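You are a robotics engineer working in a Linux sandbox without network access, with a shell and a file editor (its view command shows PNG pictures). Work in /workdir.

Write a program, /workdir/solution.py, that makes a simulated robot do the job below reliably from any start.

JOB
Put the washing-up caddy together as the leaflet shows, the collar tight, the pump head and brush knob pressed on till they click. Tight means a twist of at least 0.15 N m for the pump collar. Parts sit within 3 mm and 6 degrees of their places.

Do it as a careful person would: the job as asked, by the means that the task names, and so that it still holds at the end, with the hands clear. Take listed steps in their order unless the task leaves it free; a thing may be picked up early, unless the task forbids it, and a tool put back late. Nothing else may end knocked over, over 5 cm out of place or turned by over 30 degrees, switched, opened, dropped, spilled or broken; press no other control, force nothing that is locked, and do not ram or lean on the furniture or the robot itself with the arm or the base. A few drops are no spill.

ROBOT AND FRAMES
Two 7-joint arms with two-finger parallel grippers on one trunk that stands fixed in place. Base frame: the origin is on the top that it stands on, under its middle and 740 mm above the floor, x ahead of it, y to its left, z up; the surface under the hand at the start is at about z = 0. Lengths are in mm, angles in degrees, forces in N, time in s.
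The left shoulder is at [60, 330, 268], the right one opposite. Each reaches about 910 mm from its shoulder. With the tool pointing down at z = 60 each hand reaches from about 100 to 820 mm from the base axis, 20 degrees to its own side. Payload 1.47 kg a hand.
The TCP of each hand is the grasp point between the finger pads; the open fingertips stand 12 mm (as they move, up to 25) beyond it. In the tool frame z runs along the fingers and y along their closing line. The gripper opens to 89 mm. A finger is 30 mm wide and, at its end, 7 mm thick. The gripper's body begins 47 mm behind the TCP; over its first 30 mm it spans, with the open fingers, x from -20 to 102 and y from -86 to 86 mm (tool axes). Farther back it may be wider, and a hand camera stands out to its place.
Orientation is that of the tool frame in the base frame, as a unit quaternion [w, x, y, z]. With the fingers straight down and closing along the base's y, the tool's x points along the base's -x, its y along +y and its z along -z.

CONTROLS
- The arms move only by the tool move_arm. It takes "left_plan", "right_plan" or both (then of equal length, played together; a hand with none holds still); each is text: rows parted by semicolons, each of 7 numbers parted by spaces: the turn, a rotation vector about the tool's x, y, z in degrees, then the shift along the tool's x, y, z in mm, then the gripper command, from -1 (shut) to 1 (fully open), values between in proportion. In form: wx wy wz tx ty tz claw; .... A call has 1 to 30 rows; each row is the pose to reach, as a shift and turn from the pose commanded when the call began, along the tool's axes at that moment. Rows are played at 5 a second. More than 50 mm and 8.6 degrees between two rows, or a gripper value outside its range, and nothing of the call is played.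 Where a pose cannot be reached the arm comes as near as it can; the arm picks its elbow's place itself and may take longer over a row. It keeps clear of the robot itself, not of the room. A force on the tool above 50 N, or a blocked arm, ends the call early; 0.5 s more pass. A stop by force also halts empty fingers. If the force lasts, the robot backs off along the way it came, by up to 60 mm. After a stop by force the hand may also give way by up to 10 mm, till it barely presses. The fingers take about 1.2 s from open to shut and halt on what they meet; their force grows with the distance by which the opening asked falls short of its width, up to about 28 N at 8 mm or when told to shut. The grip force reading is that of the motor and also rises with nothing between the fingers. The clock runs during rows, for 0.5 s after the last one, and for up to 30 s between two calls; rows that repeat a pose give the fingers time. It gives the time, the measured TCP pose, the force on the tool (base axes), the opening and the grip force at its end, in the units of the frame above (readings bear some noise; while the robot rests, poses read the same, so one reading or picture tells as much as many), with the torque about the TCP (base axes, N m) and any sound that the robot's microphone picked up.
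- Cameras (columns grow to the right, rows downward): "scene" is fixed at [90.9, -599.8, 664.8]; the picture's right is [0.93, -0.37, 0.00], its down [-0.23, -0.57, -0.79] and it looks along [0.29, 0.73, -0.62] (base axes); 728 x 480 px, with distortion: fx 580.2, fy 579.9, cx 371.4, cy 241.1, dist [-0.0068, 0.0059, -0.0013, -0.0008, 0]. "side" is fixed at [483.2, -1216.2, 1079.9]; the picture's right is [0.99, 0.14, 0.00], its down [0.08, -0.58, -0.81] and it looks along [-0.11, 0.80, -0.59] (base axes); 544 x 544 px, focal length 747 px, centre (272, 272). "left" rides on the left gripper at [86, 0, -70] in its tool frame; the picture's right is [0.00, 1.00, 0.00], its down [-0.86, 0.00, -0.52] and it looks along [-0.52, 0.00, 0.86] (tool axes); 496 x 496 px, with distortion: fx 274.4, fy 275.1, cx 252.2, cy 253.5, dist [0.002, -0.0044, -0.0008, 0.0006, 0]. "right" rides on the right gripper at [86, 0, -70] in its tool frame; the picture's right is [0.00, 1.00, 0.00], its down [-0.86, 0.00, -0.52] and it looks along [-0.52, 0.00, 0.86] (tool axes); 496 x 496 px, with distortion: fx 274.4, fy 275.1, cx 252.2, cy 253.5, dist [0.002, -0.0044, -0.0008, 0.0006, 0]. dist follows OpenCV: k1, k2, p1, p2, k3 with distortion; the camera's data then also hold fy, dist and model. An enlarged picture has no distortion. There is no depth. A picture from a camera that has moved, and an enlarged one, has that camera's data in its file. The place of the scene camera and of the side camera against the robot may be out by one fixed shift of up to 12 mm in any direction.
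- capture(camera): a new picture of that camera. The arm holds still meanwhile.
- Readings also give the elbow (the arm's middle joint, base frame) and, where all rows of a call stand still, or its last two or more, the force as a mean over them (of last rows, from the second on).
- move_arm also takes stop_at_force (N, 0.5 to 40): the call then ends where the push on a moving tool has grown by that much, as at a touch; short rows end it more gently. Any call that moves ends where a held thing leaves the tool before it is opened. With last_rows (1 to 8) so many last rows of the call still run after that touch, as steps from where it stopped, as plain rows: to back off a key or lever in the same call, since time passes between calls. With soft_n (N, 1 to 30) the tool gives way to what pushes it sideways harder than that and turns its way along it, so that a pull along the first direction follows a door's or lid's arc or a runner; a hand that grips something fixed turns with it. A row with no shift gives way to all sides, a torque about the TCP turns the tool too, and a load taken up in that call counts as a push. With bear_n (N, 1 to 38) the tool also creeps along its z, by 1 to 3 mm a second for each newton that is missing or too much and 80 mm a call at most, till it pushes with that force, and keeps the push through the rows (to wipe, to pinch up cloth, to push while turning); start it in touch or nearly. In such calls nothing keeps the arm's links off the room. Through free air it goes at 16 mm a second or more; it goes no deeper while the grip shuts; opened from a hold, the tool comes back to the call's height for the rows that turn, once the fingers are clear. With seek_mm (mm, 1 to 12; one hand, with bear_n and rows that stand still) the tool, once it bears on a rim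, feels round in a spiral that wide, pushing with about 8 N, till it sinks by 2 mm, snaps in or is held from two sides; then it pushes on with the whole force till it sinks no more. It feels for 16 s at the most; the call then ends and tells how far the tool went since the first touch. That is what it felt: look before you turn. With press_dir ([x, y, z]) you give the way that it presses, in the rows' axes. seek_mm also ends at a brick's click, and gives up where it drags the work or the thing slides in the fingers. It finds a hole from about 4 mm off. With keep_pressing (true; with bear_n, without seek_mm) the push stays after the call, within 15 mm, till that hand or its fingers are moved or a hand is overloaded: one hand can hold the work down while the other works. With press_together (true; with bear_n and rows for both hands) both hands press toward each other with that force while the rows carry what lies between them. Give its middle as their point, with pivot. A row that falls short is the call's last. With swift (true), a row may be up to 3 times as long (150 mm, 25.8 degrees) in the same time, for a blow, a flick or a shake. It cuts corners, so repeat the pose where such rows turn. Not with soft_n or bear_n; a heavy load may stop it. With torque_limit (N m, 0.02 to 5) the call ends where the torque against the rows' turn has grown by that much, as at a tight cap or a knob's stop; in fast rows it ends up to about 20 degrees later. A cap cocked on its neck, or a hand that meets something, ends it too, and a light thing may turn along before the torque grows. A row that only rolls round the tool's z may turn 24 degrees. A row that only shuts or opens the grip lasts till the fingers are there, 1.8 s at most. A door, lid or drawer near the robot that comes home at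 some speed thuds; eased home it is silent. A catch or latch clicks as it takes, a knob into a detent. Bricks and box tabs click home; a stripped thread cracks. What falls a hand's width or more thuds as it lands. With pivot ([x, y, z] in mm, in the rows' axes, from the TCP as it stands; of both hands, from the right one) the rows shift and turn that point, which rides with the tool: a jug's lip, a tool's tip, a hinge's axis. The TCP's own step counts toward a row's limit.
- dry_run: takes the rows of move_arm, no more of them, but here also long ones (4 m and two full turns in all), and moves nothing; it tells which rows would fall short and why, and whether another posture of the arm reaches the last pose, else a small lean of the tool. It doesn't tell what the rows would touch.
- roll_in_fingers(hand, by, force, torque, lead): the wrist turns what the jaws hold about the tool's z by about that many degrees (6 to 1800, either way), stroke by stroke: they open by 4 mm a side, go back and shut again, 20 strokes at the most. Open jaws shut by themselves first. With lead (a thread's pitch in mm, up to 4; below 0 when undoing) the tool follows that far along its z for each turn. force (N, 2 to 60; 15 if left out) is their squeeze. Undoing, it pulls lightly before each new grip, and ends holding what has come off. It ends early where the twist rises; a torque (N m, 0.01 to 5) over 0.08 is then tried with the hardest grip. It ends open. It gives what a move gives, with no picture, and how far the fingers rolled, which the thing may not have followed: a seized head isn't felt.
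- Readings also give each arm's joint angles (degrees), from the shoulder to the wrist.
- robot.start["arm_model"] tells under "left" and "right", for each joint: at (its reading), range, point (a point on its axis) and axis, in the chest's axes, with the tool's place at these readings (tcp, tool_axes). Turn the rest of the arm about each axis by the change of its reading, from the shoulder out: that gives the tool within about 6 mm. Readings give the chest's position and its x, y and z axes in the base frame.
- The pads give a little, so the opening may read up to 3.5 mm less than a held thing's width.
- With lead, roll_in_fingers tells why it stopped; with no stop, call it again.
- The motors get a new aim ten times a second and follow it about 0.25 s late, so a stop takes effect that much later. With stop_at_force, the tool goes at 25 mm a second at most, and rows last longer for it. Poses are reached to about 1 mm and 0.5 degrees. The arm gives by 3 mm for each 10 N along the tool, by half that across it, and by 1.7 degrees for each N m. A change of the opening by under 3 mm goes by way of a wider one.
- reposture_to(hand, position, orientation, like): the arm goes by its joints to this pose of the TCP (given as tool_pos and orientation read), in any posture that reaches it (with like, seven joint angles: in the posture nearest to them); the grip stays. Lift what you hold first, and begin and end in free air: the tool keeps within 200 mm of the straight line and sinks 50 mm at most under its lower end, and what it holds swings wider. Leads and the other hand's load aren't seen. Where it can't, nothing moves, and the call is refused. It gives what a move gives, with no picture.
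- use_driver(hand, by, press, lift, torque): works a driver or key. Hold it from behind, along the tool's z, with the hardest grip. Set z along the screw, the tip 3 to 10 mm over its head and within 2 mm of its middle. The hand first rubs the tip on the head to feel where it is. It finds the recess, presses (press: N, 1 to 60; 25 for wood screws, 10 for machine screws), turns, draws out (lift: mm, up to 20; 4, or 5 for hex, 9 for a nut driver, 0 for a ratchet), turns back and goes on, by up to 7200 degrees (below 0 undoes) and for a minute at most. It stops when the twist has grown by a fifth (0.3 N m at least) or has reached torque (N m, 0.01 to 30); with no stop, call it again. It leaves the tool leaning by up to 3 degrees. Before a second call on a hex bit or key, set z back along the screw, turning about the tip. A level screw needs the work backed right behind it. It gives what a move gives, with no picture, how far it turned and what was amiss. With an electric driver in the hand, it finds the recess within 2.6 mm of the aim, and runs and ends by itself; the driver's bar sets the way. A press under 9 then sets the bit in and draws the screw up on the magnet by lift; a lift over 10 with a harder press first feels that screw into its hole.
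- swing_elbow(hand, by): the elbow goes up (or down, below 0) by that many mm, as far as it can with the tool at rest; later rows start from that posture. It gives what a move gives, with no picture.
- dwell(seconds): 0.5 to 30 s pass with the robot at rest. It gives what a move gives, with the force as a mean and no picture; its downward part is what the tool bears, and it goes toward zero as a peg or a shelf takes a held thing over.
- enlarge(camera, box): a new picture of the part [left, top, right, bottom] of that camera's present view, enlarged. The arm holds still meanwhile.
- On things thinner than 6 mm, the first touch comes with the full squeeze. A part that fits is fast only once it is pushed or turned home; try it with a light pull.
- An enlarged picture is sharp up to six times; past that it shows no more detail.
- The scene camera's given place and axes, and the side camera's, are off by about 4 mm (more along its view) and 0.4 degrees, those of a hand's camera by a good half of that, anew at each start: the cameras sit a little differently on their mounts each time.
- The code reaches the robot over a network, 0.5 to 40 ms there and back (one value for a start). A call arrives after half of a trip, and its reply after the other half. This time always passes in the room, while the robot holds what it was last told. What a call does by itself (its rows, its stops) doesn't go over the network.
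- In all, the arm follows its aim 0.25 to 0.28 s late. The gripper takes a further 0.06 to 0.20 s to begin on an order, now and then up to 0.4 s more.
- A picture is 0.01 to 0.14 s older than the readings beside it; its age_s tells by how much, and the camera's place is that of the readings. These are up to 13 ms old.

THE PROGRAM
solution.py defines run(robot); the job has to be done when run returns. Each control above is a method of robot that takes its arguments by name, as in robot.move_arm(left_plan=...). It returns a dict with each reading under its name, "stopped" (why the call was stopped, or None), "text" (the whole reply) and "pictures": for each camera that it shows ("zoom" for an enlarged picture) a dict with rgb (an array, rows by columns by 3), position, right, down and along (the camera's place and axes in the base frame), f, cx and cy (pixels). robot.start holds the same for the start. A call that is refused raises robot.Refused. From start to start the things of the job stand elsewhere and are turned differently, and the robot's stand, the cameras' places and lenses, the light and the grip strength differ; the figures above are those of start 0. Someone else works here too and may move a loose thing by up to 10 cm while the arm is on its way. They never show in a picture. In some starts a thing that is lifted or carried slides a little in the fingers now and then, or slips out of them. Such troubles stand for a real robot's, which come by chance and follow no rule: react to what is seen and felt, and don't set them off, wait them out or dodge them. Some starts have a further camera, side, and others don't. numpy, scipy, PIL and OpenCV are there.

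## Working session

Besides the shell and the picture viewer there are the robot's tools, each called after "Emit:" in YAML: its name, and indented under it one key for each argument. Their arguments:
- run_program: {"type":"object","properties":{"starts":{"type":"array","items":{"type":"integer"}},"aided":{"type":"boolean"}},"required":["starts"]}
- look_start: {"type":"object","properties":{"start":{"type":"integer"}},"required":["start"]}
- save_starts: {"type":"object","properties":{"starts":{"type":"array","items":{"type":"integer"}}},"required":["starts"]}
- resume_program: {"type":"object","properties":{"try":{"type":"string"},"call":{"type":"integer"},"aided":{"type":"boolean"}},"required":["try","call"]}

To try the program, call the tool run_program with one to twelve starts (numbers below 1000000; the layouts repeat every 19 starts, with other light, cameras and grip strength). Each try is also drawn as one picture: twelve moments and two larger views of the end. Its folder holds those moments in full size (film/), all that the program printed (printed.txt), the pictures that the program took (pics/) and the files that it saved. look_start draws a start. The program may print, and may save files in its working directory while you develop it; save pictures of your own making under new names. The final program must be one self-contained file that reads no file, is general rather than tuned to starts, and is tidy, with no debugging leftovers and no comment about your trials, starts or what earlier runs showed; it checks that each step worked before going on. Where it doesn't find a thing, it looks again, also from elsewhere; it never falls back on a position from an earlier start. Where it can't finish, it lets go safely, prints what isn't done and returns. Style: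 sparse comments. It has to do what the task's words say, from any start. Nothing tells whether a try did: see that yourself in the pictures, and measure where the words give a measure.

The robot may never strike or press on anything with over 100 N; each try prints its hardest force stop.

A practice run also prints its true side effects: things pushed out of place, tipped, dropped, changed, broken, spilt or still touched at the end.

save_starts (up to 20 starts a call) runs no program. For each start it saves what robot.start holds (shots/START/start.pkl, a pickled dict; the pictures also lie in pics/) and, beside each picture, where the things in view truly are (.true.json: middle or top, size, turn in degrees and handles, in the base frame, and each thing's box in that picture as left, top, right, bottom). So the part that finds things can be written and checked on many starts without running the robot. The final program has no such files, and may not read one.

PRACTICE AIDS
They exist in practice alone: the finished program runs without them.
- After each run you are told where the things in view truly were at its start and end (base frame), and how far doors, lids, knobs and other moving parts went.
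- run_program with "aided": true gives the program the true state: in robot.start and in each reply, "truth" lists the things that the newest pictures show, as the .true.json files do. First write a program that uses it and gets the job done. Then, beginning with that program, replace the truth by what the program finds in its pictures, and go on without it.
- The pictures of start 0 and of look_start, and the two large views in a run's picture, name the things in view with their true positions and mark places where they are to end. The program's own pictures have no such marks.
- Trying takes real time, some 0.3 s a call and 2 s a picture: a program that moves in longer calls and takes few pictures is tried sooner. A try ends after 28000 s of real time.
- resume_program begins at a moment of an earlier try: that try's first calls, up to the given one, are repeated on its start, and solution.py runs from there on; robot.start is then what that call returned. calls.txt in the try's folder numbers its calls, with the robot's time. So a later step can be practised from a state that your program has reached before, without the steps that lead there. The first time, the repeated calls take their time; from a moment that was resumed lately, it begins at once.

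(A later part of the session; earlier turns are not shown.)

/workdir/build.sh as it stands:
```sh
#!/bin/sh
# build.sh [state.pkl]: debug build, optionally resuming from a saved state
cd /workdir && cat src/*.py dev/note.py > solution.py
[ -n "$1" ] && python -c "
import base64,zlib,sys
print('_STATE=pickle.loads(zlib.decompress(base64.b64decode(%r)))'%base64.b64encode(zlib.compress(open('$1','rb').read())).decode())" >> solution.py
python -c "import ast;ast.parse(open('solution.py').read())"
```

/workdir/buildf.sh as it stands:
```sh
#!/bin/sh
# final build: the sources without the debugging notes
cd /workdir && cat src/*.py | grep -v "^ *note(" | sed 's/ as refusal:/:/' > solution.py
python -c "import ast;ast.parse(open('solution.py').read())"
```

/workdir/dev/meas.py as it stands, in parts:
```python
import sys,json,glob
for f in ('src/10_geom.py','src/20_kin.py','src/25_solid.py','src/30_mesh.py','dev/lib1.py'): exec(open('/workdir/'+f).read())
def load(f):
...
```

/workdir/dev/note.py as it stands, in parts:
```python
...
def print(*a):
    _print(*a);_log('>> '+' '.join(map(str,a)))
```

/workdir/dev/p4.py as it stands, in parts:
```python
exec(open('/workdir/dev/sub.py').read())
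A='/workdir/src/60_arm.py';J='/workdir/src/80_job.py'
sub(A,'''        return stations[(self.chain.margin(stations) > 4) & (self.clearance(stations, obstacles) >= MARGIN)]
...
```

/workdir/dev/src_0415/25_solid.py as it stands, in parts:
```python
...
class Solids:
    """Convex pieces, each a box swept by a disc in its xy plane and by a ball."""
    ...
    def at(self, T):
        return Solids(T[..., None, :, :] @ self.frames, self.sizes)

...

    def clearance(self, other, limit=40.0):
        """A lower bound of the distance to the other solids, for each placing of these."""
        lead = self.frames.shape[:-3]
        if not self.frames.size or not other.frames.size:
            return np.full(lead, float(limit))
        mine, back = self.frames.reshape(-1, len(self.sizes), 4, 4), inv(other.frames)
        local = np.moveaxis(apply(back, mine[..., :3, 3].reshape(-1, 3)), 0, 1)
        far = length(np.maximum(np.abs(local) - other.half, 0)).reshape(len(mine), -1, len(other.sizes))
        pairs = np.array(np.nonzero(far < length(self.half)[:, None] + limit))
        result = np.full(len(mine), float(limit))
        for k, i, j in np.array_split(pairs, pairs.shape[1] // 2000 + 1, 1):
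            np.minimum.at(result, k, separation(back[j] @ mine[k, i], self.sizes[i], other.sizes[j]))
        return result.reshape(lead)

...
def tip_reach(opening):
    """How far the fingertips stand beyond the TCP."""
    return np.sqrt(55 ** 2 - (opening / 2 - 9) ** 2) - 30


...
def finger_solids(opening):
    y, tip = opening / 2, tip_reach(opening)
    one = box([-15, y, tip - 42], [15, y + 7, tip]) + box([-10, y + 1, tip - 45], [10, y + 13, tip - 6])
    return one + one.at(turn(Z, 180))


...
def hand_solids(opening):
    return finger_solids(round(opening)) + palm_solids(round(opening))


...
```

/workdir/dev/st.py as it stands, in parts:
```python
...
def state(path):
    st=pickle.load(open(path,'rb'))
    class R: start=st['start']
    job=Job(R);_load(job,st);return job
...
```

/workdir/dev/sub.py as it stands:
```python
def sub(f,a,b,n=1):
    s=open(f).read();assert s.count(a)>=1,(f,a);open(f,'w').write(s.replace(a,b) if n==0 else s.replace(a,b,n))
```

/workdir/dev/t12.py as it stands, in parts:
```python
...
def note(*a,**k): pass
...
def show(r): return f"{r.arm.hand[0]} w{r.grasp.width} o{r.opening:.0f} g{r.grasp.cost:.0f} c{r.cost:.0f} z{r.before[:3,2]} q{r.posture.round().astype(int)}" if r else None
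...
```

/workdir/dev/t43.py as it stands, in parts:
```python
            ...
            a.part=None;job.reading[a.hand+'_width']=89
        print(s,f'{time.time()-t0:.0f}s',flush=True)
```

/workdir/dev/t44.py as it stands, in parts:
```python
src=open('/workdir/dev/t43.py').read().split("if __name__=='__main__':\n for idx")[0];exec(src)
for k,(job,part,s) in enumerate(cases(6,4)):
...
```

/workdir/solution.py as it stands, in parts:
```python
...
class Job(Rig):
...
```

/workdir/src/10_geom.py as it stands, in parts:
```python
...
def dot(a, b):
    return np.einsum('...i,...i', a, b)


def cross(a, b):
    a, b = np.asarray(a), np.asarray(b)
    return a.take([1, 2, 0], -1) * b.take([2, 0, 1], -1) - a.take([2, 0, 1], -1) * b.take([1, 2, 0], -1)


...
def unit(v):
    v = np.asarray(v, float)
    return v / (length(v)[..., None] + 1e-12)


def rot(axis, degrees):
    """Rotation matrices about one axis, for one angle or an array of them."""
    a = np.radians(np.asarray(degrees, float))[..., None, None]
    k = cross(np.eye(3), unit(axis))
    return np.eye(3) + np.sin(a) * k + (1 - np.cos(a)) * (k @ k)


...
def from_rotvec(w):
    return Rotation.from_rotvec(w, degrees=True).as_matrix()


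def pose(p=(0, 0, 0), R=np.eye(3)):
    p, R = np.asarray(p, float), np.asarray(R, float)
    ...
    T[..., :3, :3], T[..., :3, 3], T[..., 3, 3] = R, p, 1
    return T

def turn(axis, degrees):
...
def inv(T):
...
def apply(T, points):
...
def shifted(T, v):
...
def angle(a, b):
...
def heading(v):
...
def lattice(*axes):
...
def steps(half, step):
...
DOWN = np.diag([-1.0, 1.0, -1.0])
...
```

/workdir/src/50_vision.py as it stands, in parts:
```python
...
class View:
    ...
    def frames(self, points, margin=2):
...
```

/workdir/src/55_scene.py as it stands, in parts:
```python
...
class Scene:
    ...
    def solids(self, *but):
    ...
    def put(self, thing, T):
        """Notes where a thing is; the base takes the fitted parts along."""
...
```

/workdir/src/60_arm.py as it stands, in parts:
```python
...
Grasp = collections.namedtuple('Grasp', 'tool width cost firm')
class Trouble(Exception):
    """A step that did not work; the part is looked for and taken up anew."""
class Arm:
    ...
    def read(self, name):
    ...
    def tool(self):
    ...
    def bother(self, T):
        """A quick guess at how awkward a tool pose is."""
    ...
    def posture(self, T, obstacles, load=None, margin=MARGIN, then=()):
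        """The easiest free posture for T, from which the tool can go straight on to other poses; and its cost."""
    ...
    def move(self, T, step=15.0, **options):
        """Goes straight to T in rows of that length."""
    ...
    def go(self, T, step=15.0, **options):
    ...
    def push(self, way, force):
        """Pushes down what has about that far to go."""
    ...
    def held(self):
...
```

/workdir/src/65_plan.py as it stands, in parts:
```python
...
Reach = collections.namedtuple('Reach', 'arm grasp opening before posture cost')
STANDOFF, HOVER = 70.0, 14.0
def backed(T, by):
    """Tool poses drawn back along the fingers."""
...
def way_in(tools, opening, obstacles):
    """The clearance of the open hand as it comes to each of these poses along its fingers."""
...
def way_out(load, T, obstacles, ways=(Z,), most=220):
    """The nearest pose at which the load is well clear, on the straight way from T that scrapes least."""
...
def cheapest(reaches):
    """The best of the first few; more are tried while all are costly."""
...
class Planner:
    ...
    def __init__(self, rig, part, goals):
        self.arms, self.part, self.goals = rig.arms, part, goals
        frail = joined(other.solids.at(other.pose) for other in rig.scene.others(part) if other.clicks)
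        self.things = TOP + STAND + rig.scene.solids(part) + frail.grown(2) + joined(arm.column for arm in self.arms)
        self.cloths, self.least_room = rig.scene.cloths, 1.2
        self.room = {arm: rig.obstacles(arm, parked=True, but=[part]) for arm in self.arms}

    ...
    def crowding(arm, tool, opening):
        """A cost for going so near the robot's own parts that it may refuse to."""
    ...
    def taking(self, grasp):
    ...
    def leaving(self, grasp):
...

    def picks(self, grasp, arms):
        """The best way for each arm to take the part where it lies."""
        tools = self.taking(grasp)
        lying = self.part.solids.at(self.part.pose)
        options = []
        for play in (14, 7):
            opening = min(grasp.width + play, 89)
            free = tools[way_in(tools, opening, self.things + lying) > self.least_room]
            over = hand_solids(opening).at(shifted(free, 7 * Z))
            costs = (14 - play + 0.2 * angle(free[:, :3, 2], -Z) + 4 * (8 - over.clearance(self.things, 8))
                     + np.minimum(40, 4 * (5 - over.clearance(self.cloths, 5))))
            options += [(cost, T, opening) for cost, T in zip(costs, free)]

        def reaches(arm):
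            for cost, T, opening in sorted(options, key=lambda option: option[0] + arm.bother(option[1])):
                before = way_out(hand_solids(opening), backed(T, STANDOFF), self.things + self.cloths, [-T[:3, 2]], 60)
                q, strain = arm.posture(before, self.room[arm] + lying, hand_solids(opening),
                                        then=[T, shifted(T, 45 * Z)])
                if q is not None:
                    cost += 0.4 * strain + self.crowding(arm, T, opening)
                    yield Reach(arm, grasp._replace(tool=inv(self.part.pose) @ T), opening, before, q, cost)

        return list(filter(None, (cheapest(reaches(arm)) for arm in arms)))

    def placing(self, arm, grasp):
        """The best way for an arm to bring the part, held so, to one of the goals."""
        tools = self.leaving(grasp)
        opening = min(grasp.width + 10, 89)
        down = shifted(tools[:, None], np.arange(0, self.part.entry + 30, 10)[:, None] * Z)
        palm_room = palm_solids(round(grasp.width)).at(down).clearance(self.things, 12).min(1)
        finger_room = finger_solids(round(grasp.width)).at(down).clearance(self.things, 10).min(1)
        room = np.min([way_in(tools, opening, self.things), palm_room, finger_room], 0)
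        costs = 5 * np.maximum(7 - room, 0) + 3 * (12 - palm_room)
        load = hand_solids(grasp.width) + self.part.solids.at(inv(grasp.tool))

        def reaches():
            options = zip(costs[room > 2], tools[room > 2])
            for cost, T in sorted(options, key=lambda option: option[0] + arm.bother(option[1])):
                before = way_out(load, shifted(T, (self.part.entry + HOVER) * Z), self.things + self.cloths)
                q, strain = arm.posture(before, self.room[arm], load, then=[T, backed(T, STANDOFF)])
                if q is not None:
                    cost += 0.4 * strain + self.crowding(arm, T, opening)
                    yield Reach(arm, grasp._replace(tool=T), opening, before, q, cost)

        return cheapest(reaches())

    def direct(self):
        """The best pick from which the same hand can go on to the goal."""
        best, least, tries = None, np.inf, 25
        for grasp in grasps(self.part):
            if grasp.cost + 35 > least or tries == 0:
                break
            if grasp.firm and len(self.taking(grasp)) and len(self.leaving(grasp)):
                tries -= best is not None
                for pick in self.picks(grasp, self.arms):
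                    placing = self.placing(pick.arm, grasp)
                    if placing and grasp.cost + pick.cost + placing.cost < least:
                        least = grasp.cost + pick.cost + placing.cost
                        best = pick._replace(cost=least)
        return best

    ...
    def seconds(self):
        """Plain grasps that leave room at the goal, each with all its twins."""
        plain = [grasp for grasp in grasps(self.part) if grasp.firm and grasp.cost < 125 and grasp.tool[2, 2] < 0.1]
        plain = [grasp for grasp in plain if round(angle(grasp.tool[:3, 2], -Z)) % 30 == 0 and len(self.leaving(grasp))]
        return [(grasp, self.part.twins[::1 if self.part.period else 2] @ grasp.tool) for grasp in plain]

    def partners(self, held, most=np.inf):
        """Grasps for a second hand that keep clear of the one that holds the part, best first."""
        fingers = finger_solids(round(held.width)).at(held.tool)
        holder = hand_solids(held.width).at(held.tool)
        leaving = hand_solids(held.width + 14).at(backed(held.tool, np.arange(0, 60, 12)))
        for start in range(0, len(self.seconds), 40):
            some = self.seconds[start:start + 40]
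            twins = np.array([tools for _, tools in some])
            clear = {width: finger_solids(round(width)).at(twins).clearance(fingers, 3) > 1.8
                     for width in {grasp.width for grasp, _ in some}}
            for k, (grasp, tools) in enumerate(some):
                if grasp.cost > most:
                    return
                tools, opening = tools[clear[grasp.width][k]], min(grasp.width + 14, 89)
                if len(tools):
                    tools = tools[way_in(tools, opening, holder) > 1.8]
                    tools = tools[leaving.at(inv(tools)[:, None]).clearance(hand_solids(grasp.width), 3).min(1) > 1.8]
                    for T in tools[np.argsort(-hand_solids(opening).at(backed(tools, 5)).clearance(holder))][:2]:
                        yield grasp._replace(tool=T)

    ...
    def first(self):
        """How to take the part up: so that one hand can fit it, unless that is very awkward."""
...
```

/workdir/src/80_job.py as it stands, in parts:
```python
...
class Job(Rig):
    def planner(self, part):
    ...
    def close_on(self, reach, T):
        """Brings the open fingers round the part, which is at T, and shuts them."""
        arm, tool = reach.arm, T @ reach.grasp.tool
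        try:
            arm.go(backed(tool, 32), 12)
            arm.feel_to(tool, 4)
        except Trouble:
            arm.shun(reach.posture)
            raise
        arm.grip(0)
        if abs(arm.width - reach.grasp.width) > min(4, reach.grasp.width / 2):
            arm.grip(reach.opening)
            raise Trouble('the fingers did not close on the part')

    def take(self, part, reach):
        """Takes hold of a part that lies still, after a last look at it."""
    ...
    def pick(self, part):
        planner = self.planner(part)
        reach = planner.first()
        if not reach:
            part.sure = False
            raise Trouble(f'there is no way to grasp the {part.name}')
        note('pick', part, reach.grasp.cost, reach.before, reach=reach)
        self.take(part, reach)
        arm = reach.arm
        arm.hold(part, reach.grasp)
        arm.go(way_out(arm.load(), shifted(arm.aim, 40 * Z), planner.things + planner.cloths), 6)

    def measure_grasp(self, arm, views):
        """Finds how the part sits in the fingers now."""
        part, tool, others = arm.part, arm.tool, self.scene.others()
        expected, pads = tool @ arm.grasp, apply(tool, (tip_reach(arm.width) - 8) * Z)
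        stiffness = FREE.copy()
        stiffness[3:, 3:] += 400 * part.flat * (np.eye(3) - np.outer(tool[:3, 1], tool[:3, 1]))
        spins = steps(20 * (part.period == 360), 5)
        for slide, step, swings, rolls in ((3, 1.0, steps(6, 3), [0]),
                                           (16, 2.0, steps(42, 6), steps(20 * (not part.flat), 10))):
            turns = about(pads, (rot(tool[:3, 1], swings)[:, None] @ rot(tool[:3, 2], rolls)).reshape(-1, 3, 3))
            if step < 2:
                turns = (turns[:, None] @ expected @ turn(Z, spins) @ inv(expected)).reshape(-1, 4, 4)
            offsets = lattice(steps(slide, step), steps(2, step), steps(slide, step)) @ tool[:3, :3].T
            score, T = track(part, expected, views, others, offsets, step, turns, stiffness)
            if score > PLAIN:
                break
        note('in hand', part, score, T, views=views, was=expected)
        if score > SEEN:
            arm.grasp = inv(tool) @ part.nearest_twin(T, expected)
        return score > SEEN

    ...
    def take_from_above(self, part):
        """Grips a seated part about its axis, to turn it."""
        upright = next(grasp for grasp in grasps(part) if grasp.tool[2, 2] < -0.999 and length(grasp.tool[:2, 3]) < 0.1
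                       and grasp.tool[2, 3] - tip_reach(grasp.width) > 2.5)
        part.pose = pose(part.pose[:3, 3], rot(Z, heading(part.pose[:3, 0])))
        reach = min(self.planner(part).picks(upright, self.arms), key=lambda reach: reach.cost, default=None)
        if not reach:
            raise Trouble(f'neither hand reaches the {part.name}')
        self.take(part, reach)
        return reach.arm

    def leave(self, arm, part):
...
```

```bash
cd /workdir && cp -r src dev/src_0730 && python - <<'E'
exec(open('/workdir/dev/sub.py').read())
sub('src/25_solid.py','''    def clearance(self, other, limit=40.0):''','''    def above(self, z):
        """The pieces that reach higher than z."""
        tall = self.frames[:, 2, 3] + dot(np.abs(self.frames[:, 2, :3]), self.half) > z
        return Solids(self.frames[tall], self.sizes[tall])

    def clearance(self, other, limit=40.0):''')
sub('src/65_plan.py','''    def picks(self, grasp, arms):
        """The best way for each arm to take the part where it lies."""
        tools = self.taking(grasp)
        lying = self.part.solids.at(self.part.pose)
        options = []
        for play in (14, 7):
            opening = min(grasp.width + play, 89)
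            free = tools[way_in(tools, opening, self.things + lying) > self.least_room]
''','''    def approaches(self, grasp, options, onward):
        """The best way for each arm to one of the options (cost, pose, opening), from where it can go onward."""
        def reaches(arm):
            for cost, T, opening in sorted(options, key=lambda option: option[0] + arm.bother(option[1])):
                before = way_out(hand_solids(opening), backed(T, STANDOFF), self.things + self.cloths, [-T[:3, 2]], 60)
                q, strain = arm.posture(before, self.room[arm] + self.lying, hand_solids(opening),
                                        then=[T, shifted(T, onward)])
                if q is not None:
                    cost += 0.4 * strain + self.crowding(arm, T, opening)
                    yield Reach(arm, grasp._replace(tool=inv(self.part.pose) @ T), opening, before, q, cost)

        return sorted(filter(None, (cheapest(reaches(arm)) for arm in self.arms)), key=lambda reach: reach.cost)

    def picks(self, grasp):
        """The best way for each arm to take the part where it lies."""
        tools, options = self.taking(grasp), []
        for play in (14, 7):
            opening = min(grasp.width + play, 89)
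            free = tools[way_in(tools, opening, self.things + self.lying) > self.least_room]
''')
sub('src/65_plan.py','''            options += [(cost, T, opening) for cost, T in zip(costs, free)]

        def reaches(arm):
            for cost, T, opening in sorted(options, key=lambda option: option[0] + arm.bother(option[1])):
                before = way_out(hand_solids(opening), backed(T, STANDOFF), self.things + self.cloths, [-T[:3, 2]], 60)
                q, strain = arm.posture(before, self.room[arm] + lying, hand_solids(opening),
                                        then=[T, shifted(T, 45 * Z)])
                if q is not None:
                    cost += 0.4 * strain + self.crowding(arm, T, opening)
                    yield Reach(arm, grasp._replace(tool=inv(self.part.pose) @ T), opening, before, q, cost)

        return list(filter(None, (cheapest(reaches(arm)) for arm in arms)))
''','''            options += [(cost, T, opening) for cost, T in zip(costs, free)]
        return self.approaches(grasp, options, 45 * Z)

    def sweep(self):
        """How the shut fingers can push the part away from what it lies against: their way to it, and the push."""
        part, shares = self.part, np.linspace(0, 1, 7)[:, None]
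        floor = apply(part.pose, part.mesh.vertices)[:, 2].min()
        walls = (self.things + self.cloths).above(floor + 4)
        runs = np.vstack([rot(Z, np.arange(0, 360, 15)) @ X * far for far in (55, 30)])
        room = part.solids.at(shifted(part.pose, runs[:, None] * shares)).clearance(walls, 25)
        gain = (room[:, -1] - room[:, 0]) * (room.min(1) > room[:, 0] - 1) * (floor < 40)
        leans = from_rotvec(lattice(steps(30, 15), steps(30, 15), [0]))
        for run in runs[np.argsort(-gain, kind='stable')[:np.sum(gain > 4)]]:
            R = (leans[:, None] @ rot(Z, heading(run) + np.array([90, -90])) @ DOWN).reshape(-1, 3, 3)
            tips = apply(part.pose, part.mark) * [1, 1, 0] + (floor + 2 + np.abs(R[:, 2]) @ [15, 7, 0])[:, None] * Z
            spots = lattice(np.arange(-part.mesh.radius - 25, 0, 3), steps(18, 6), [0]) @ rot(Z, heading(run)).T
            lines = shifted(backed(pose(tips, R), tip_reach(0))[:, None], spots).reshape(len(R), -1, 7, 4, 4)
            lines = np.swapaxes(lines, 1, 2).reshape(7 * len(R), -1, 4, 4)
            gaps = finger_solids(0).at(lines).clearance(self.lying, 3)
            tools = lines[np.arange(len(lines)), np.argmax(gaps < 3, 1) - 1]
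            beside = hand_solids(0).at(shifted(tools[:, None], run * shares)).clearance(walls, 6).min(1)
            good = (gaps.min(1) < -3) & (beside > 1.5) & (way_in(tools, 0, self.things + self.lying) > 1.2)
            costs = 2 * np.abs(np.resize(steps(18, 6), len(tools))) + 0.5 * angle(tools[:, :3, 2], -Z) - 4 * beside
            options = [(cost, T, 0) for cost, T in zip(costs[good], tools[good])]
            for reach in self.approaches(Grasp(None, 0, 0, False), options, run):
                return reach, run
        return None, None
''')
sub('src/65_plan.py','self.picks(grasp, self.arms)','self.picks(grasp)',0)
sub('src/65_plan.py','''        self.cloths, self.least_room = rig.scene.cloths, 1.2
''','''        self.lying, self.cloths, self.least_room = part.solids.at(part.pose), rig.scene.cloths, 1.2
''')
sub('src/65_plan.py','''        for start in range(0, len(self.seconds), 40):
            some = self.seconds[start:start + 40]
            twins = np.array([tools for _, tools in some])
            clear = {width: finger_solids(round(width)).at(twins).clearance(fingers, 3) > 1.8
                     for width in {grasp.width for grasp, _ in some}}
            for k, (grasp, tools) in enumerate(some):
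                if grasp.cost > most:
                    return
                tools, opening = tools[clear[grasp.width][k]], min(grasp.width + 14, 89)
''','''        spins = self.part.twins if self.part.period else turn(Z, heading(held.tool[:3, 1]) + np.arange(0, 360, 30))
        for start in range(0, len(self.seconds), 40):
            some = self.seconds[start:start + 40]
            twins = np.array([spins @ grasp.tool for grasp in some])
            clear = {width: finger_solids(round(width)).at(twins).clearance(fingers, 3) > 1.8
                     for width in {grasp.width for grasp in some}}
            for k, grasp in enumerate(some):
                if grasp.cost > most:
                    return
                tools, opening = twins[k, clear[grasp.width][k]], min(grasp.width + 14, 89)
''')
sub('src/65_plan.py','''        """Plain grasps that leave room at the goal, each with all its twins."""''','''        """Plain grasps that leave room at the goal."""''')
sub('src/65_plan.py','''        plain = [grasp for grasp in plain if round(angle(grasp.tool[:3, 2], -Z)) % 30 == 0 and len(self.leaving(grasp))]
        return [(grasp, self.part.twins[::1 if self.part.period else 2] @ grasp.tool) for grasp in plain]
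''','''        return [grasp for grasp in plain if round(angle(grasp.tool[:3, 2], -Z)) % 30 == 0 and len(self.leaving(grasp))]
''')
sub('src/80_job.py','''        if not reach:
            part.sure = False
            raise Trouble(f'there is no way to grasp the {part.name}')
        note('pick', part, reach.grasp.cost, reach.before, reach=reach)
''','''        if not reach:
            return self.sweep(part, *planner.sweep())
        note('pick', part, reach.grasp.cost, reach.before, reach=reach)
''')
sub('src/80_job.py','''    def measure_grasp(self, arm, views):''','''    def sweep(self, part, reach, run):
        """Pushes a part that the fingers cannot get round to where there is more room."""
        if not reach:
            part.sure = False
            raise Trouble(f'there is no way to grasp the {part.name}')
        note('sweep', part, heading(run), reach.before, reach=reach)
        self.take(part, reach)
        reach.arm.move(shifted(reach.arm.aim, run), 3, stop_at_force=5)
        reach.arm.go(backed(reach.arm.aim, STANDOFF), 10)

    def measure_grasp(self, arm, views):''')
sub('src/80_job.py','min(4, reach.grasp.width / 2):','min(4, reach.grasp.width / 3 + 0.5):')
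sub('src/80_job.py','''        reach = min(self.planner(part).picks(upright, self.arms), key=lambda reach: reach.cost, default=None)
        if not reach:
            raise Trouble(f'neither hand reaches the {part.name}')
        self.take(part, reach)
        return reach.arm
''','''        reaches = self.planner(part).picks(upright)
        if not reaches:
            raise Trouble(f'neither hand reaches the {part.name}')
        self.take(part, reaches[0])
        return reaches[0].arm
''')
s=open('dev/t43.py').read()
s=s.replace("""        print(s,f'{time.time()-t0:.0f}s',flush=True)""","""        else:
            r,run=P.sweep();s+=f' SWEEP {show(r)} '+(f'run{run[:2].round()} lean{angle(r.before[:3,2],-Z):.0f}' if r else '')
            if r:
                job.scene.put(part,shifted(part.pose,0.9*run));s+=f' then {bool(job.planner(part).first())}'
        print(s,f'{time.time()-t0:.0f}s',flush=True)""")
open('dev/t43.py','w').write(s)
E
(R=6 timeout 560 python dev/t43.py 1 2 6 > v/c1.txt 2>&1 &) ; R=3 timeout 560 python dev/t43.py 3 5 4 0 > v/c2.txt 2>&1; sleep 100; grep -h -v tilt v/c1.txt v/c2.txt | grep -E "None|FAIL|Error|line" | sed 's/ z\[[^]]*\] q\[[^]]*\]//'; wc -l v/c1.txt v/c2.txt
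```

```text
pump       L4 base up[0.99 0.13 0.1 ] at[195. -41.] None SWEEP l w0 o0 g0 c35 run[-53. -14.] lean15 then True 12s
pump       L12 pump up[0.99 0.13 0.1 ] at[256.  78.] None SWEEP l w0 o0 g0 c56 run[ 53. -14.] lean34 then True 8s
pump       L15 base up[0.99 0.13 0.1 ] at[179.  55.] None SWEEP l w0 o0 g0 c38 run[-30.   0.] lean21 then False 16s
pump       L18 base up[0.99 0.13 0.1 ] at[192.  99.] None SWEEP r w0 o0 g0 c31 run[55.  0.] lean0 then True 13s
pump       L5 pump up[0.99 0.13 0.1 ] at[234. 299.] None SWEEP r w0 o0 g0 c35 run[-14.  53.] lean15 then True 10s
collar     L5 base up[0.99 0.13 0.  ] at[386. -35.] None SWEEP r w0 o0 g0 c61 run[14. 53.] lean30 then True 14s
collar     L6 rail up[0.99 0.13 0.  ] at[ 334. -251.] None SWEEP r w0 o0 g0 c31 run[-48. -27.] lean21 then True 9s
collar     L16 base up[0.99 0.13 0.  ] at[327. 158.] None SWEEP r w0 o0 g0 c41 run[39. 39.] lean15 then True 10s
collar     L13 base up[0.99 0.13 0.  ] at[347. -89.] None SWEEP r w0 o0 g0 c36 run[-55.   0.] lean0 then True 9s
knob       L8 base up[0.95 0.13 0.28] at[185. -21.] None SWEEP r w0 o0 g0 c42 run[-48.  27.] lean21 then True 13s
knob       L10 base up[0.95 0.13 0.28] at[184. 203.] None SWEEP l w0 o0 g0 c37 run[-48.  27.] lean34 then True 17s
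knob       L10 base up[ 0.99 -0.13 -0.  ] at[277. 195.] None SWEEP l w0 o0 g0 c38 run[-48.  27.] lean21 then True 9s
knob       L2 base up[ 0.99 -0.13 -0.  ] at[ 299. -153.] None SWEEP r w0 o0 g0 c-7 run[-55.   0.] lean0 then True 7s
pump head  L15 base up[-0. -0.  1.] at[356.  47.] None SWEEP l w0 o0 g0 c68 run[ 39. -39.] lean34 then True 7s
pump head  L15 base up[-0.29  0.93  0.21] at[216.  66.] None SWEEP l w0 o0 g0 c50 run[-53.  14.] lean21 then True 11s
pump head  L5 base up[-0.27  0.96 -0.  ] at[248.  98.] None SWEEP l w0 o0 g0 c35 run[-55.   0.] lean34 then True 7s
pump head  L5 rail up[-0.29  0.93  0.21] at[ 308. -363.] None SWEEP r w0 o0 g0 c44 run[-48. -27.] lean34 then True 8s
pump head  L5 base up[-0.27 -0.96  0.  ] at[349.  34.] None SWEEP l w0 o0 g0 c50 run[55.  0.] lean42 then True 8s
pump head  L6 rail up[-0. -0.  1.] at[ 403. -170.] None SWEEP r w0 o0 g0 c45 run[14. 53.] lean15 then True 11s
pump head  L6 pump up[-0.29  0.93  0.21] at[160. 323.] None SWEEP l w0 o0 g0 c141 run[ 0. 55.] lean42 then False 10s
pump head  L6 base up[-0.29 -0.93  0.21] at[430. 102.] None SWEEP l w0 o0 g0 c4 run[  8. -29.] lean0 then False 8s
brush head L12 base up[ 0.99  0.13 -0.05] at[ 306. -190.] None SWEEP l w0 o0 g0 c33 run[53. 14.] lean0 then True 5s
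brush head L12 rail up[ 0.99  0.13 -0.05] at[ 157. -354.] None SWEEP r w0 o0 g0 c215 run[-14. -53.] lean34 then True 7s
   50 v/c1.txt
   45 v/c2.txt
   95 total
```

```bash
cd /workdir && cat > until.sh <<'E'
#!/bin/sh
# until.sh state.pkl "part name": debug build that resumes from a state and stops after that part
cd /workdir && ./build.sh "$1" && cat >> solution.py <<F
_fit=Job.fit
Job.fit=lambda self,part: _fit(self,part) and part.name!='$2'
F
E
chmod +x until.sh && ./until.sh runs/036_start62/s140.pkl pump && sed -n 138,142p runs/036_start62/calls.txt | cut -c1-150
```

```text
138 298.9 s reposture_to
139 300.0 s move_arm
140 301.3 s move_arm
141 303.9 s reposture_to
142 306.4 s reposture_to
```

Emit:
resume_program:
  try: "036_start62"
  call: 140

```text
start 62: the program ran to its end; ended at 379 s after 39 calls; force stops 0; side effects: none; picture: runs/037_start62/film.png
truly, at the start (base frame, mm): caddy base middle [301.0, -26.0, 18.0], turned 120.0 degrees; square soap bottle middle [352.0, 273.0, 62.0], turned 58.0 degrees; soap pump middle [410.0, 180.0, 74.0], turned -90.0 degrees; sponge grate middle [281.0, -255.0, 40.0], turned -91.0 degrees; brush head middle [361.0, -216.0, 44.0], turned -91.0 degrees; cloth rail middle [426.0, -257.0, 67.0], turned -1.0 degrees; pump collar middle [275.0, 348.0, 9.0], turned -135.0 degrees; pump head middle [333.0, 137.0, 26.0], turned 0.0 degrees; brush knob middle [360.0, -296.0, 43.0], turned -91.0 degrees; rail packing middle [346.0, -256.0, 12.0], turned -91.0 degrees; pump packing middle [355.0, 220.0, 24.0], turned -90.0 degrees; leaflet middle [591.0, -8.0, 133.0], turned -87.0 degrees; yellow baby t-shirt middle [423.0, -479.0, 23.0], its own corners (two of the hem, then the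 upper outer ends) [[479.0, -528.0, 35.0], [327.0, -530.0, 2.0], [409.0, -384.0, 1.0], [498.0, -511.0, 27.0]], the middle of its top edge [490.0, -525.0, 2.0], 25% lying open; red baby t-shirt middle [423.0, 467.0, 20.0], its own corners (two of the hem, then the upper outer ends) [[379.0, 488.0, 1.0], [411.0, 484.0, 2.0], [361.0, 497.0, 3.0], [454.0, 413.0, 1.0]], the middle of its top edge [430.0, 536.0, 2.0], 28% lying open
truly, at the end (base frame, mm): caddy base middle [301.0, -26.0, 18.0], turned 120.0 degrees; square soap bottle middle [350.0, -90.0, 59.0], turned 120.0 degrees; soap pump middle [350.0, -90.0, 77.0], turned 66.0 degrees; sponge grate middle [281.0, -255.0, 40.0], turned -91.0 degrees; brush head middle [361.0, -216.0, 44.0], turned -91.0 degrees; cloth rail middle [426.0, -257.0, 67.0], turned -1.0 degrees; pump collar middle [275.0, 348.0, 9.0], turned -135.0 degrees; pump head middle [334.0, 137.0, 26.0], turned 0.0 degrees; brush knob middle [360.0, -296.0, 43.0], turned -91.0 degrees; yellow baby t-shirt middle [423.0, -479.0, 23.0], its own corners (two of the hem, then the upper outer ends) [[479.0, -528.0, 35.0], [327.0, -530.0, 2.0], [409.0, -384.0, 1.0], [498.0, -511.0, 27.0]], the middle of its top edge [490.0, -525.0, 2.0], 25% lying open; red baby t-shirt middle [423.0, 467.0, 20.0], its own corners (two of the hem, then the upper outer ends) [[379.0, 488.0, 1.0], [411.0, 484.0, 2.0], [361.0, 497.0, 3.0], [454.0, 413.0, 1.0]], the middle of its top edge [430.0, 536.0, 2.0], 28% lying open; rail packing middle [346.0, -256.0, 12.0], turned -91.0 degrees
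Not done: collar, pump head, grate, brush head, knob, rail
```

```bash
cd /workdir && cut -c1-190 runs/037_start62/notes.txt; ls runs | tail -3
```

```text
#0 c148 357s search pump 0.72 [ 407.2 -103.2    2.6] z[24 97 10] x-104
#1 c153 376s confirm pump 0.73 [ 406.8 -103.1    2.6] z[24 96 10] x-104
#2 c153 377s pick pump 81.13 [436.7  15.   98.7] z[ -4 -16 -99] x-104 left w12.1 tilt75 c119
#3 c159 394s take pump 0.71 [ 407.4 -104.     2.6] z[24 97 10] x-104
#4 c170 422s parent bottle 0.70 d[ 0.2 -0.4  0. ] r[-0. -0. -0.]
#5 c170 422s in hand pump 0.63 d[-0.5  0.5 -0.4] r[ 0.3 -0.1 -0. ]
#6 c172 433s lowered pump -0.08 d[ 0.3  0.4 -0.1] r[-0.   0.1  0.1] 
#7 c176 441s verify pump 0.62 d[-0.   1.6 -0.3] r[ 0.6  0.2 -0. ]
>> Not done: collar, pump head, grate, brush head, knob, rail
036_start66
036_start67
037_start62
```

```bash
cd /workdir && ./until.sh runs/036_start67/s147.pkl pump && echo ok
```

```text
ok
```

Emit:
resume_program:
  try: "036_start67"
  call: 147

```text
start 67: the program ran to its end; ended at 423 s after 63 calls; force stops 0; side effects: none; picture: runs/038_start67/film.png
truly, at the start (base frame, mm): caddy base middle [232.0, 126.0, 18.0], turned 177.0 degrees; square soap bottle middle [532.0, 473.0, 26.0], turned 29.0 degrees; soap pump middle [402.0, 325.0, 74.0], turned -85.0 degrees; sponge grate middle [253.0, -148.0, 40.0], turned 92.0 degrees; brush head middle [336.0, -80.0, 44.0], turned -86.0 degrees; cloth rail middle [404.0, -116.0, 67.0], turned 4.0 degrees; pump collar middle [338.0, 308.0, 23.0], turned -177.0 degrees; pump head middle [390.0, 440.0, 26.0], turned 82.0 degrees; brush knob middle [342.0, -160.0, 43.0], turned -86.0 degrees; leaflet middle [584.0, 155.0, 133.0], turned -91.0 degrees; rail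 packing middle [324.0, -121.0, 12.0], turned -86.0 degrees; red baby t-shirt middle [423.0, 617.0, 20.0], its own corners (two of the hem, then the upper outer ends) [[379.0, 638.0, 1.0], [411.0, 634.0, 2.0], [361.0, 647.0, 3.0], [454.0, 563.0, 1.0]], the middle of its top edge [431.0, 686.0, 2.0], 28% lying open; pump packing middle [344.0, 360.0, 24.0], turned -85.0 degrees; yellow baby t-shirt middle [423.0, -330.0, 23.0], its own corners (two of the hem, then the upper outer ends) [[479.0, -378.0, 35.0], [327.0, -380.0, 2.0], [409.0, -234.0, 1.0], [498.0, -361.0, 27.0]], the middle of its top edge [489.0, -375.0, 2.0], 25% lying open
truly, at the end (base frame, mm): caddy base middle [232.0, 126.0, 18.0], turned 177.0 degrees; square soap bottle middle [313.0, 130.0, 59.0], turned 177.0 degrees; soap pump middle [314.0, 130.0, 77.0], turned -169.0 degrees; sponge grate middle [253.0, -148.0, 40.0], turned 92.0 degrees; brush head middle [336.0, -80.0, 44.0], turned -86.0 degrees; cloth rail middle [404.0, -116.0, 67.0], turned 4.0 degrees; pump collar middle [338.0, 308.0, 23.0], turned -177.0 degrees; pump head middle [390.0, 440.0, 26.0], turned 82.0 degrees; brush knob middle [342.0, -160.0, 43.0], turned -86.0 degrees; red baby t-shirt middle [423.0, 617.0, 20.0], its own corners (two of the hem, then the upper outer ends) [[379.0, 638.0, 1.0], [411.0, 634.0, 2.0], [361.0, 647.0, 3.0], [454.0, 563.0, 1.0]], the middle of its top edge [431.0, 686.0, 2.0], 28% lying open; pump packing middle [344.0, 361.0, 24.0], turned -85.0 degrees; yellow baby t-shirt middle [423.0, -330.0, 23.0], its own corners (two of the hem, then the upper outer ends) [[479.0, -378.0, 35.0], [327.0, -380.0, 2.0], [409.0, -234.0, 1.0], [498.0, -361.0, 27.0]], the middle of its top edge [489.0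, -375.0, 2.0], 25% lying open
Not done: collar, pump head, grate, brush head, knob, rail
```

```bash
cd /workdir && cut -c1-190 runs/038_start67/notes.txt
```

```text
#0 c153 411s search pump 0.72 [395.4 277.4   2.6] z[-98 -18  10] x10
#1 c157 431s confirm pump 0.71 [395.5 277.    2.6] z[-98 -18  10] x10
#2 c157 438s sweep pump -15.00 [266.5 248.8  96.3] z[   0    0 -100] x75 right w0 tilt84 c42
#3 c164 470s take pump 0.64 [394.9 277.6   2.6] z[-98 -18  10] x10
#4 c176 509s search pump 0.67 [434.8 281.    2.6] z[-94 -32  10] x19
#5 c181 531s confirm pump 0.72 [435.4 281.2   2.6] z[-94 -32  10] x19
#6 c181 534s pick pump 93.64 [349.4 227.1  99.3] z[-18  21 -96] x-161 left w12.1 tilt90 c134
#7 c185 553s take pump 0.65 [435.  281.3   2.6] z[-94 -33  10] x19
#8 c199 585s parent bottle 0.68 d[-0.8  0.3 -0. ] r[-0.  0. -0.]
#9 c199 585s in hand pump 0.55 d[ 0.3 -0.2  0.6] r[-0.7 -0.1  0. ]
#10 c201 596s lowered pump -0.20 d[ 1.  -0.6 -0.2] r[ 0.  -0.2 -0. ] 
#11 c205 603s verify pump 0.66 d[ 0.6 -0.7 -0.7] r[-0.2  0.   0. ]
>> Not done: collar, pump head, grate, brush head, knob, rail
```

```bash
cd /workdir && ./build.sh runs/036_start63/s429.pkl && echo ok
```

```text
ok
```

Emit:
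resume_program:
  try: "036_start63"
  call: 429

```text
start 63: the program ran to its end; ended at 1401 s after 211 calls; force stops 0; side effects: none; picture: runs/039_start63/film.png
truly, at the start (base frame, mm): caddy base middle [361.0, 84.0, 18.0], turned 94.0 degrees; square soap bottle middle [149.0, 424.0, 53.0], turned -67.0 degrees; soap pump middle [336.0, 289.0, 74.0], turned -98.0 degrees; sponge grate middle [197.0, -95.0, 40.0], turned -177.0 degrees; brush head middle [286.0, -120.0, 44.0], turned -21.0 degrees; cloth rail middle [355.0, -146.0, 67.0], turned 2.0 degrees; pump collar middle [183.0, 204.0, 9.0], turned 160.0 degrees; pump head middle [388.0, 249.0, 12.0], turned -167.0 degrees; brush knob middle [322.0, -204.0, 43.0], turned -77.0 degrees; red baby t-shirt middle [373.0, 567.0, 20.0], its own corners (two of the hem, then the upper outer ends) [[329.0, 588.0, 1.0], [361.0, 584.0, 2.0], [311.0, 597.0, 3.0], [403.0, 513.0, 1.0]], the middle of its top edge [380.0, 636.0, 2.0], 28% lying open; rail packing middle [275.0, -150.0, 12.0], turned -88.0 degrees; leaflet middle [557.0, 65.0, 133.0], turned -90.0 degrees; pump packing middle [287.0, 336.0, 24.0], turned -98.0 degrees; yellow baby t-shirt middle [373.0, -379.0, 23.0], its own corners (two of the hem, then the upper outer ends) [[429.0, -428.0, 35.0], [277.0, -430.0, 2.0], [359.0, -284.0, 1.0], [448.0, -411.0, 27.0]], the middle of its top edge [440.0, -425.0, 2.0], 25% lying open
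truly, at the end (base frame, mm): caddy base middle [361.0, 84.0, 18.0], turned 94.0 degrees; square soap bottle middle [375.0, 5.0, 59.0], turned -177.0 degrees; soap pump middle [375.0, 5.0, 77.0], turned -124.0 degrees; sponge grate middle [370.0, 84.0, 37.0], turned -86.0 degrees; brush head middle [365.0, 164.0, 43.0], turned -4.0 degrees; cloth rail middle [321.0, 111.0, 76.0], turned 4.0 degrees; pump collar middle [375.0, 5.0, 103.0], turned -136.0 degrees; pump head middle [375.0, 14.0, 137.0], turned 91.0 degrees; brush knob middle [365.0, 164.0, 73.0], turned -44.0 degrees; red baby t-shirt middle [373.0, 567.0, 20.0], its own corners (two of the hem, then the upper outer ends) [[329.0, 588.0, 1.0], [361.0, 585.0, 2.0], [311.0, 597.0, 3.0], [403.0, 513.0, 1.0]], the middle of its top edge [380.0, 636.0, 2.0], 28% lying open; yellow baby t-shirt middle [373.0, -379.0, 23.0], its own corners (two of the hem, then the upper outer ends) [[429.0, -428.0, 35.0], [277.0, -430.0, 2.0], [359.0, -284.0, 1.0], [448.0, -411.0, 27.0]], the middle of its top edge [440.0, -425.0, 2.0], 25% lying open; pump packing middle [287.0, 336.0, 24.0], turned -98.0 degrees
Trying again: the rail is not where it was
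Trying again: the rail slipped out of the fingers
Trying again: the rail slipped out of the fingers
Trying again: the rail slipped out of the fingers
Trying again: the left arm was stopped on its way: stopped (left hand): the held thing left the tool; the commanded pose is now the measured one
The caddy is put together.
```

```bash
cd /workdir; cut -c1-190 runs/039_start63/notes.txt | head -70
```

```text
#0 c458 966s search rail 0.32 [ 262.5 -129.8   27. ] z[100   6   0] x72
#1 c465 1007s confirm rail 0.40 [ 319.  -191.6   25.9] z[ -6 100   0] x29
#2 c465 1007s search rail 0.26 [ 319.1 -109.2   27. ] z[   6 -100    0] x-60
#3 c471 1059s confirm rail 0.56 [ 314.7 -109.4   24.7] z[   6 -100    0] x171
#4 c471 1064s pick rail 84.37 [ 311.  -278.6  104.6] z[ -3  50 -87] x3 right w6 tilt60 c158
#5 c475 1084s take rail 0.33 [ 321.  -115.9   24.7] z[   6 -100    0] x171
>> Trying again: the rail is not where it was
#6 c481 1111s search rail 0.33 [ 465.6 -341.    50.9] z[-49  42  76] x-133
#7 c486 1140s confirm rail 0.18 [ 441.9 -338.9  -51.7] z[ -6  -2 100] x7
#8 c527 1210s search rail 0.84 [169.5  63.7   3. ] z[ 90 -44   0] x92
#9 c535 1250s confirm rail 0.75 [169.2  63.1   3. ] z[ 90 -44   0] x-129
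#10 c535 1257s pick rail 81.00 [279.4   9.3  95.2] z[   0    0 -100] x-116 left w6 tilt90 c188
#11 c539 1275s take rail 0.68 [168.9  63.5   3. ] z[ 90 -44   0] x-113
   c543 move_arm stopped in row 9 (left hand): the held thing left the tool; the commanded pose is now the measured o []
>> Trying again: the rail slipped out of the fingers
#12 c549 1295s search rail 0.81 [167.6  62.9   3. ] z[ 90 -44   0] x149
#13 c553 1320s confirm rail 0.73 [169.2  63.3   4. ] z[ 90 -43   0] x79
#14 c553 1323s pick rail 81.00 [280.1  11.8  96.7] z[   0   -2 -100] x-116 left w6 tilt90 c182
#15 c557 1341s take rail 0.72 [169.3  63.2   4. ] z[ 90 -43   0] x79
   c561 move_arm stopped in row 5 (left hand): the held thing left the tool; the commanded pose is now the measured o []
>> Trying again: the rail slipped out of the fingers
#16 c567 1361s search rail 0.78 [167.6  64.9   3. ] z[ 90 -43   0] x157
#17 c572 1387s confirm rail 0.73 [169.1  61.3   3. ] z[ 91 -42   0] x-59
#18 c572 1394s pick rail 81.00 [280.5   9.9  95.2] z[   0    0 -100] x-115 left w6 tilt90 c186
#19 c576 1416s take rail 0.75 [168.7  63.    3. ] z[ 90 -43   0] x-72
   c581 reposture_to None ['heard: thud']
>> Trying again: the rail slipped out of the fingers
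   c582 reposture_to stopped (left hand): the held thing left the tool; the commanded pose is now the measured one []
>> Trying again: the left arm was stopped on its way: stopped (left hand): the held thing left the tool; the commanded pose is now the measured one
#20 c586 1435s search rail 0.57 [112.  -34.5   3. ] z[100  -4   0] x2
#21 c594 1480s confirm rail 0.71 [114.8 -29.4  18.3] z[100  -4   2] x92
#22 c594 1483s pick rail 45.04 [271.9 -61.2  92.7] z[-41  32 -85] x-107 left w6 tilt64 c92
#23 c602 1519s take rail 0.66 [116.  -28.9  18.3] z[100  -5   2] x91
#24 c618 1545s parent base 0.61 d[-0.1 -0.4 -0. ] r[-0. -0.  0.]
#25 c618 1545s in hand rail 0.61 d[-0.3 -2.4 -0.5] r[-0.4 -0.5 -0. ]
#26 c620 1552s lowered rail 0.65 d[ 0.1 -0.2  0.6] r[ 0.1  0.1 -0.1] 
#27 c624 1559s verify rail 0.68 d[ 0.  -0.5 -0.2] r[ 0.  -0.1  0.1]
#28 c635 1576s verify pump head 0.64 d[-0.8  0.7  0.3] r[ 2.4  2.7 -3.2]
#29 c639 1583s verify knob 0.59 d[ 0.2 -1.1  0.5] r[0.5 0.7 0. ]
>> The caddy is put together.
```

```bash
cd /workdir && python - <<'E'
s=open('src/65_plan.py').read()
a=s.index('    def sweep(self):');b=s.index('    def placing(self, arm, grasp):')
s=s[:a]+'''    def pushes(self, run, floor, walls):
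        """Options for setting the shut fingers just behind the part, from where they are free to make that run."""
        ahead, sides = unit(run), steps(18, 6)
        leans = from_rotvec(lattice(steps(30, 15), steps(30, 15), [0]))
        turns = (leans[:, None] @ rot(Z, heading(run) + np.array([90, -90])) @ DOWN).reshape(-1, 3, 3)
        heights = floor + 2 + np.abs(turns[:, 2]) @ [15, 7, 0]
        tips = pose(apply(self.part.pose, self.part.mark) * [1, 1, 0] + heights[:, None] * Z, turns)
        ends = shifted(backed(tips, tip_reach(0))[:, None], np.outer(sides, cross(Z, ahead))).reshape(-1, 4, 4)
        lines = shifted(ends[:, None], np.outer(np.arange(-self.part.mesh.radius - 25, 0, 3), ahead))
        gaps = finger_solids(0).at(lines).clearance(self.lying, 3)
        tools = lines[np.arange(len(lines)), np.argmax(gaps < 3, 1) - 1]
        room = hand_solids(0).at(shifted(tools[:, None], np.linspace(0, run, 7))).clearance(walls, 6).min(1)
        good = (gaps.min(1) < -3) & (room > 1.5) & (way_in(tools, 0, self.things + self.lying) > 1.2)
        costs = 2 * np.abs(np.resize(sides, len(tools))) + 0.5 * angle(tools[:, :3, 2], -Z) - 4 * room
        return [(cost, T, 0) for cost, T in zip(costs[good], tools[good])]

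    def sweep(self):
        """How to push the part away from what it lies against: the way of the shut fingers to it, and their run."""
        part = self.part
        floor = apply(part.pose, part.mesh.vertices)[:, 2].min()
        walls = (self.things + self.cloths).above(floor + 4)
        runs = np.vstack([rot(Z, np.arange(0, 360, 15)) @ X * far for far in (55, 30)])
        room = part.solids.at(shifted(part.pose, np.linspace(0, runs, 7))).clearance(walls, 25)
        gain = (room[-1] - room[0]) * (room.min(0) > room[0] - 1) * (floor < 40)
        for run in runs[np.argsort(-gain, kind='stable')[:np.sum(gain > 4)]]:
            reaches = self.approaches(Grasp(None, 0, 0, False), self.pushes(run, floor, walls), run)
            if reaches:
                return reaches[0], run
        return None, None

'''+s[b:]
open('src/65_plan.py','w').write(s)
E
(R=6 timeout 500 python dev/t43.py 1 2 > v/c1.txt 2>&1; timeout 330 python dev/t12.py 0 1 2 3 4 5 6 > v/p1.txt 2>&1 ) & timeout 560 python dev/t12.py 7 8 9 10 11 12 13 14 15 16 17 18 > v/p2.txt 2>&1; wait; grep -h -v tilt v/c1.txt | grep -E "None|FAIL|Error|line" | sed 's/ z\[[^]]*\] q\[[^]]*\]//'; grep -c start v/p1.txt v/p2.txt; grep -h -E "None|Error" v/p1.txt v/p2.txt | cut -c1-160; cat v/p1.txt v/p2.txt | grep -c meet
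```

```text
pump       L4 base up[0.99 0.13 0.1 ] at[195. -41.] None SWEEP l w0 o0 g0 c35 run[-53. -14.] lean15 then True 12s
pump       L12 pump up[0.99 0.13 0.1 ] at[256.  78.] None SWEEP l w0 o0 g0 c56 run[ 53. -14.] lean34 then True 8s
pump       L15 base up[0.99 0.13 0.1 ] at[179.  55.] None SWEEP l w0 o0 g0 c38 run[-30.   0.] lean21 then False 15s
pump       L18 base up[0.99 0.13 0.1 ] at[192.  99.] None SWEEP r w0 o0 g0 c31 run[55.  0.] lean0 then True 13s
pump       L5 pump up[0.99 0.13 0.1 ] at[234. 299.] None SWEEP r w0 o0 g0 c35 run[-14.  53.] lean15 then True 10s
collar     L5 base up[0.99 0.13 0.  ] at[386. -35.] None SWEEP r w0 o0 g0 c61 run[14. 53.] lean30 then True 13s
collar     L6 rail up[0.99 0.13 0.  ] at[ 334. -251.] None SWEEP r w0 o0 g0 c31 run[-48. -27.] lean21 then True 9s
collar     L16 base up[0.99 0.13 0.  ] at[327. 158.] None SWEEP r w0 o0 g0 c41 run[39. 39.] lean15 then True 11s
collar     L13 base up[0.99 0.13 0.  ] at[347. -89.] None SWEEP r w0 o0 g0 c36 run[-55.   0.] lean0 then True 9s
v/p1.txt:7
v/p2.txt:12
3
```

```bash
cd /workdir && ./buildf.sh && cp solution.py dev/final_a.py && wc -l solution.py && awk 'length>120' solution.py | wc -l; grep -n -E "note\(|open\(|pickle|truth|import " solution.py; grep -n "#" solution.py; python - <<'E'
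import ast,re,collections
s=open('/workdir/solution.py').read();t=ast.parse(s)
names=[n.name for n in ast.walk(t) if isinstance(n,(ast.FunctionDef,ast.ClassDef))]+[x.id for n in t.body if isinstance(n,ast.Assign) for x in ast.walk(n.targets[0]) if isinstance(x,ast.Name)]
print('used once:',[n for n in names if len(re.findall(r'\b'+n+r'\b',s))<2])
for f in ast.walk(t):
    if isinstance(f,ast.FunctionDef):
        st={x.id for x in ast.walk(f) if isinstance(x,ast.Name) and isinstance(x.ctx,ast.Store)}|{a.arg for a in f.args.args};ld={x.id for x in ast.walk(f) if isinstance(x,ast.Name) and isinstance(x.ctx,ast.Load)}
        u=st-ld-{'_','self'}
        if u: print(f.name,u)
E
```

```text
2183 solution.py
0
1:import collections
2:import copy
3:import functools
4:import itertools
6:import cv2
7:import numpy as np
8:from scipy import ndimage
9:from scipy.optimize import least_squares
10:from scipy.sparse.csgraph import dijkstra
11:from scipy.spatial.transform import Rotation
17:# ---------------------------------------------------------------- geometry
128:# ---------------------------------------------------------------- kinematics
213:# ---------------------------------------------------------------- collision shapes
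345:# ---------------------------------------------------------------- shapes
444:# ---------------------------------------------------------------- things
590:# ---------------------------------------------------------------- pictures
705:# ---------------------------------------------------------------- fitting shapes to pictures
847:# ---------------------------------------------------------------- what is on the table
1073:# ---------------------------------------------------------------- arms
1386:# ---------------------------------------------------------------- choosing grasps
1652:# ---------------------------------------------------------------- looking for things
1826:# ---------------------------------------------------------------- the job
used once: ['__add__']
```

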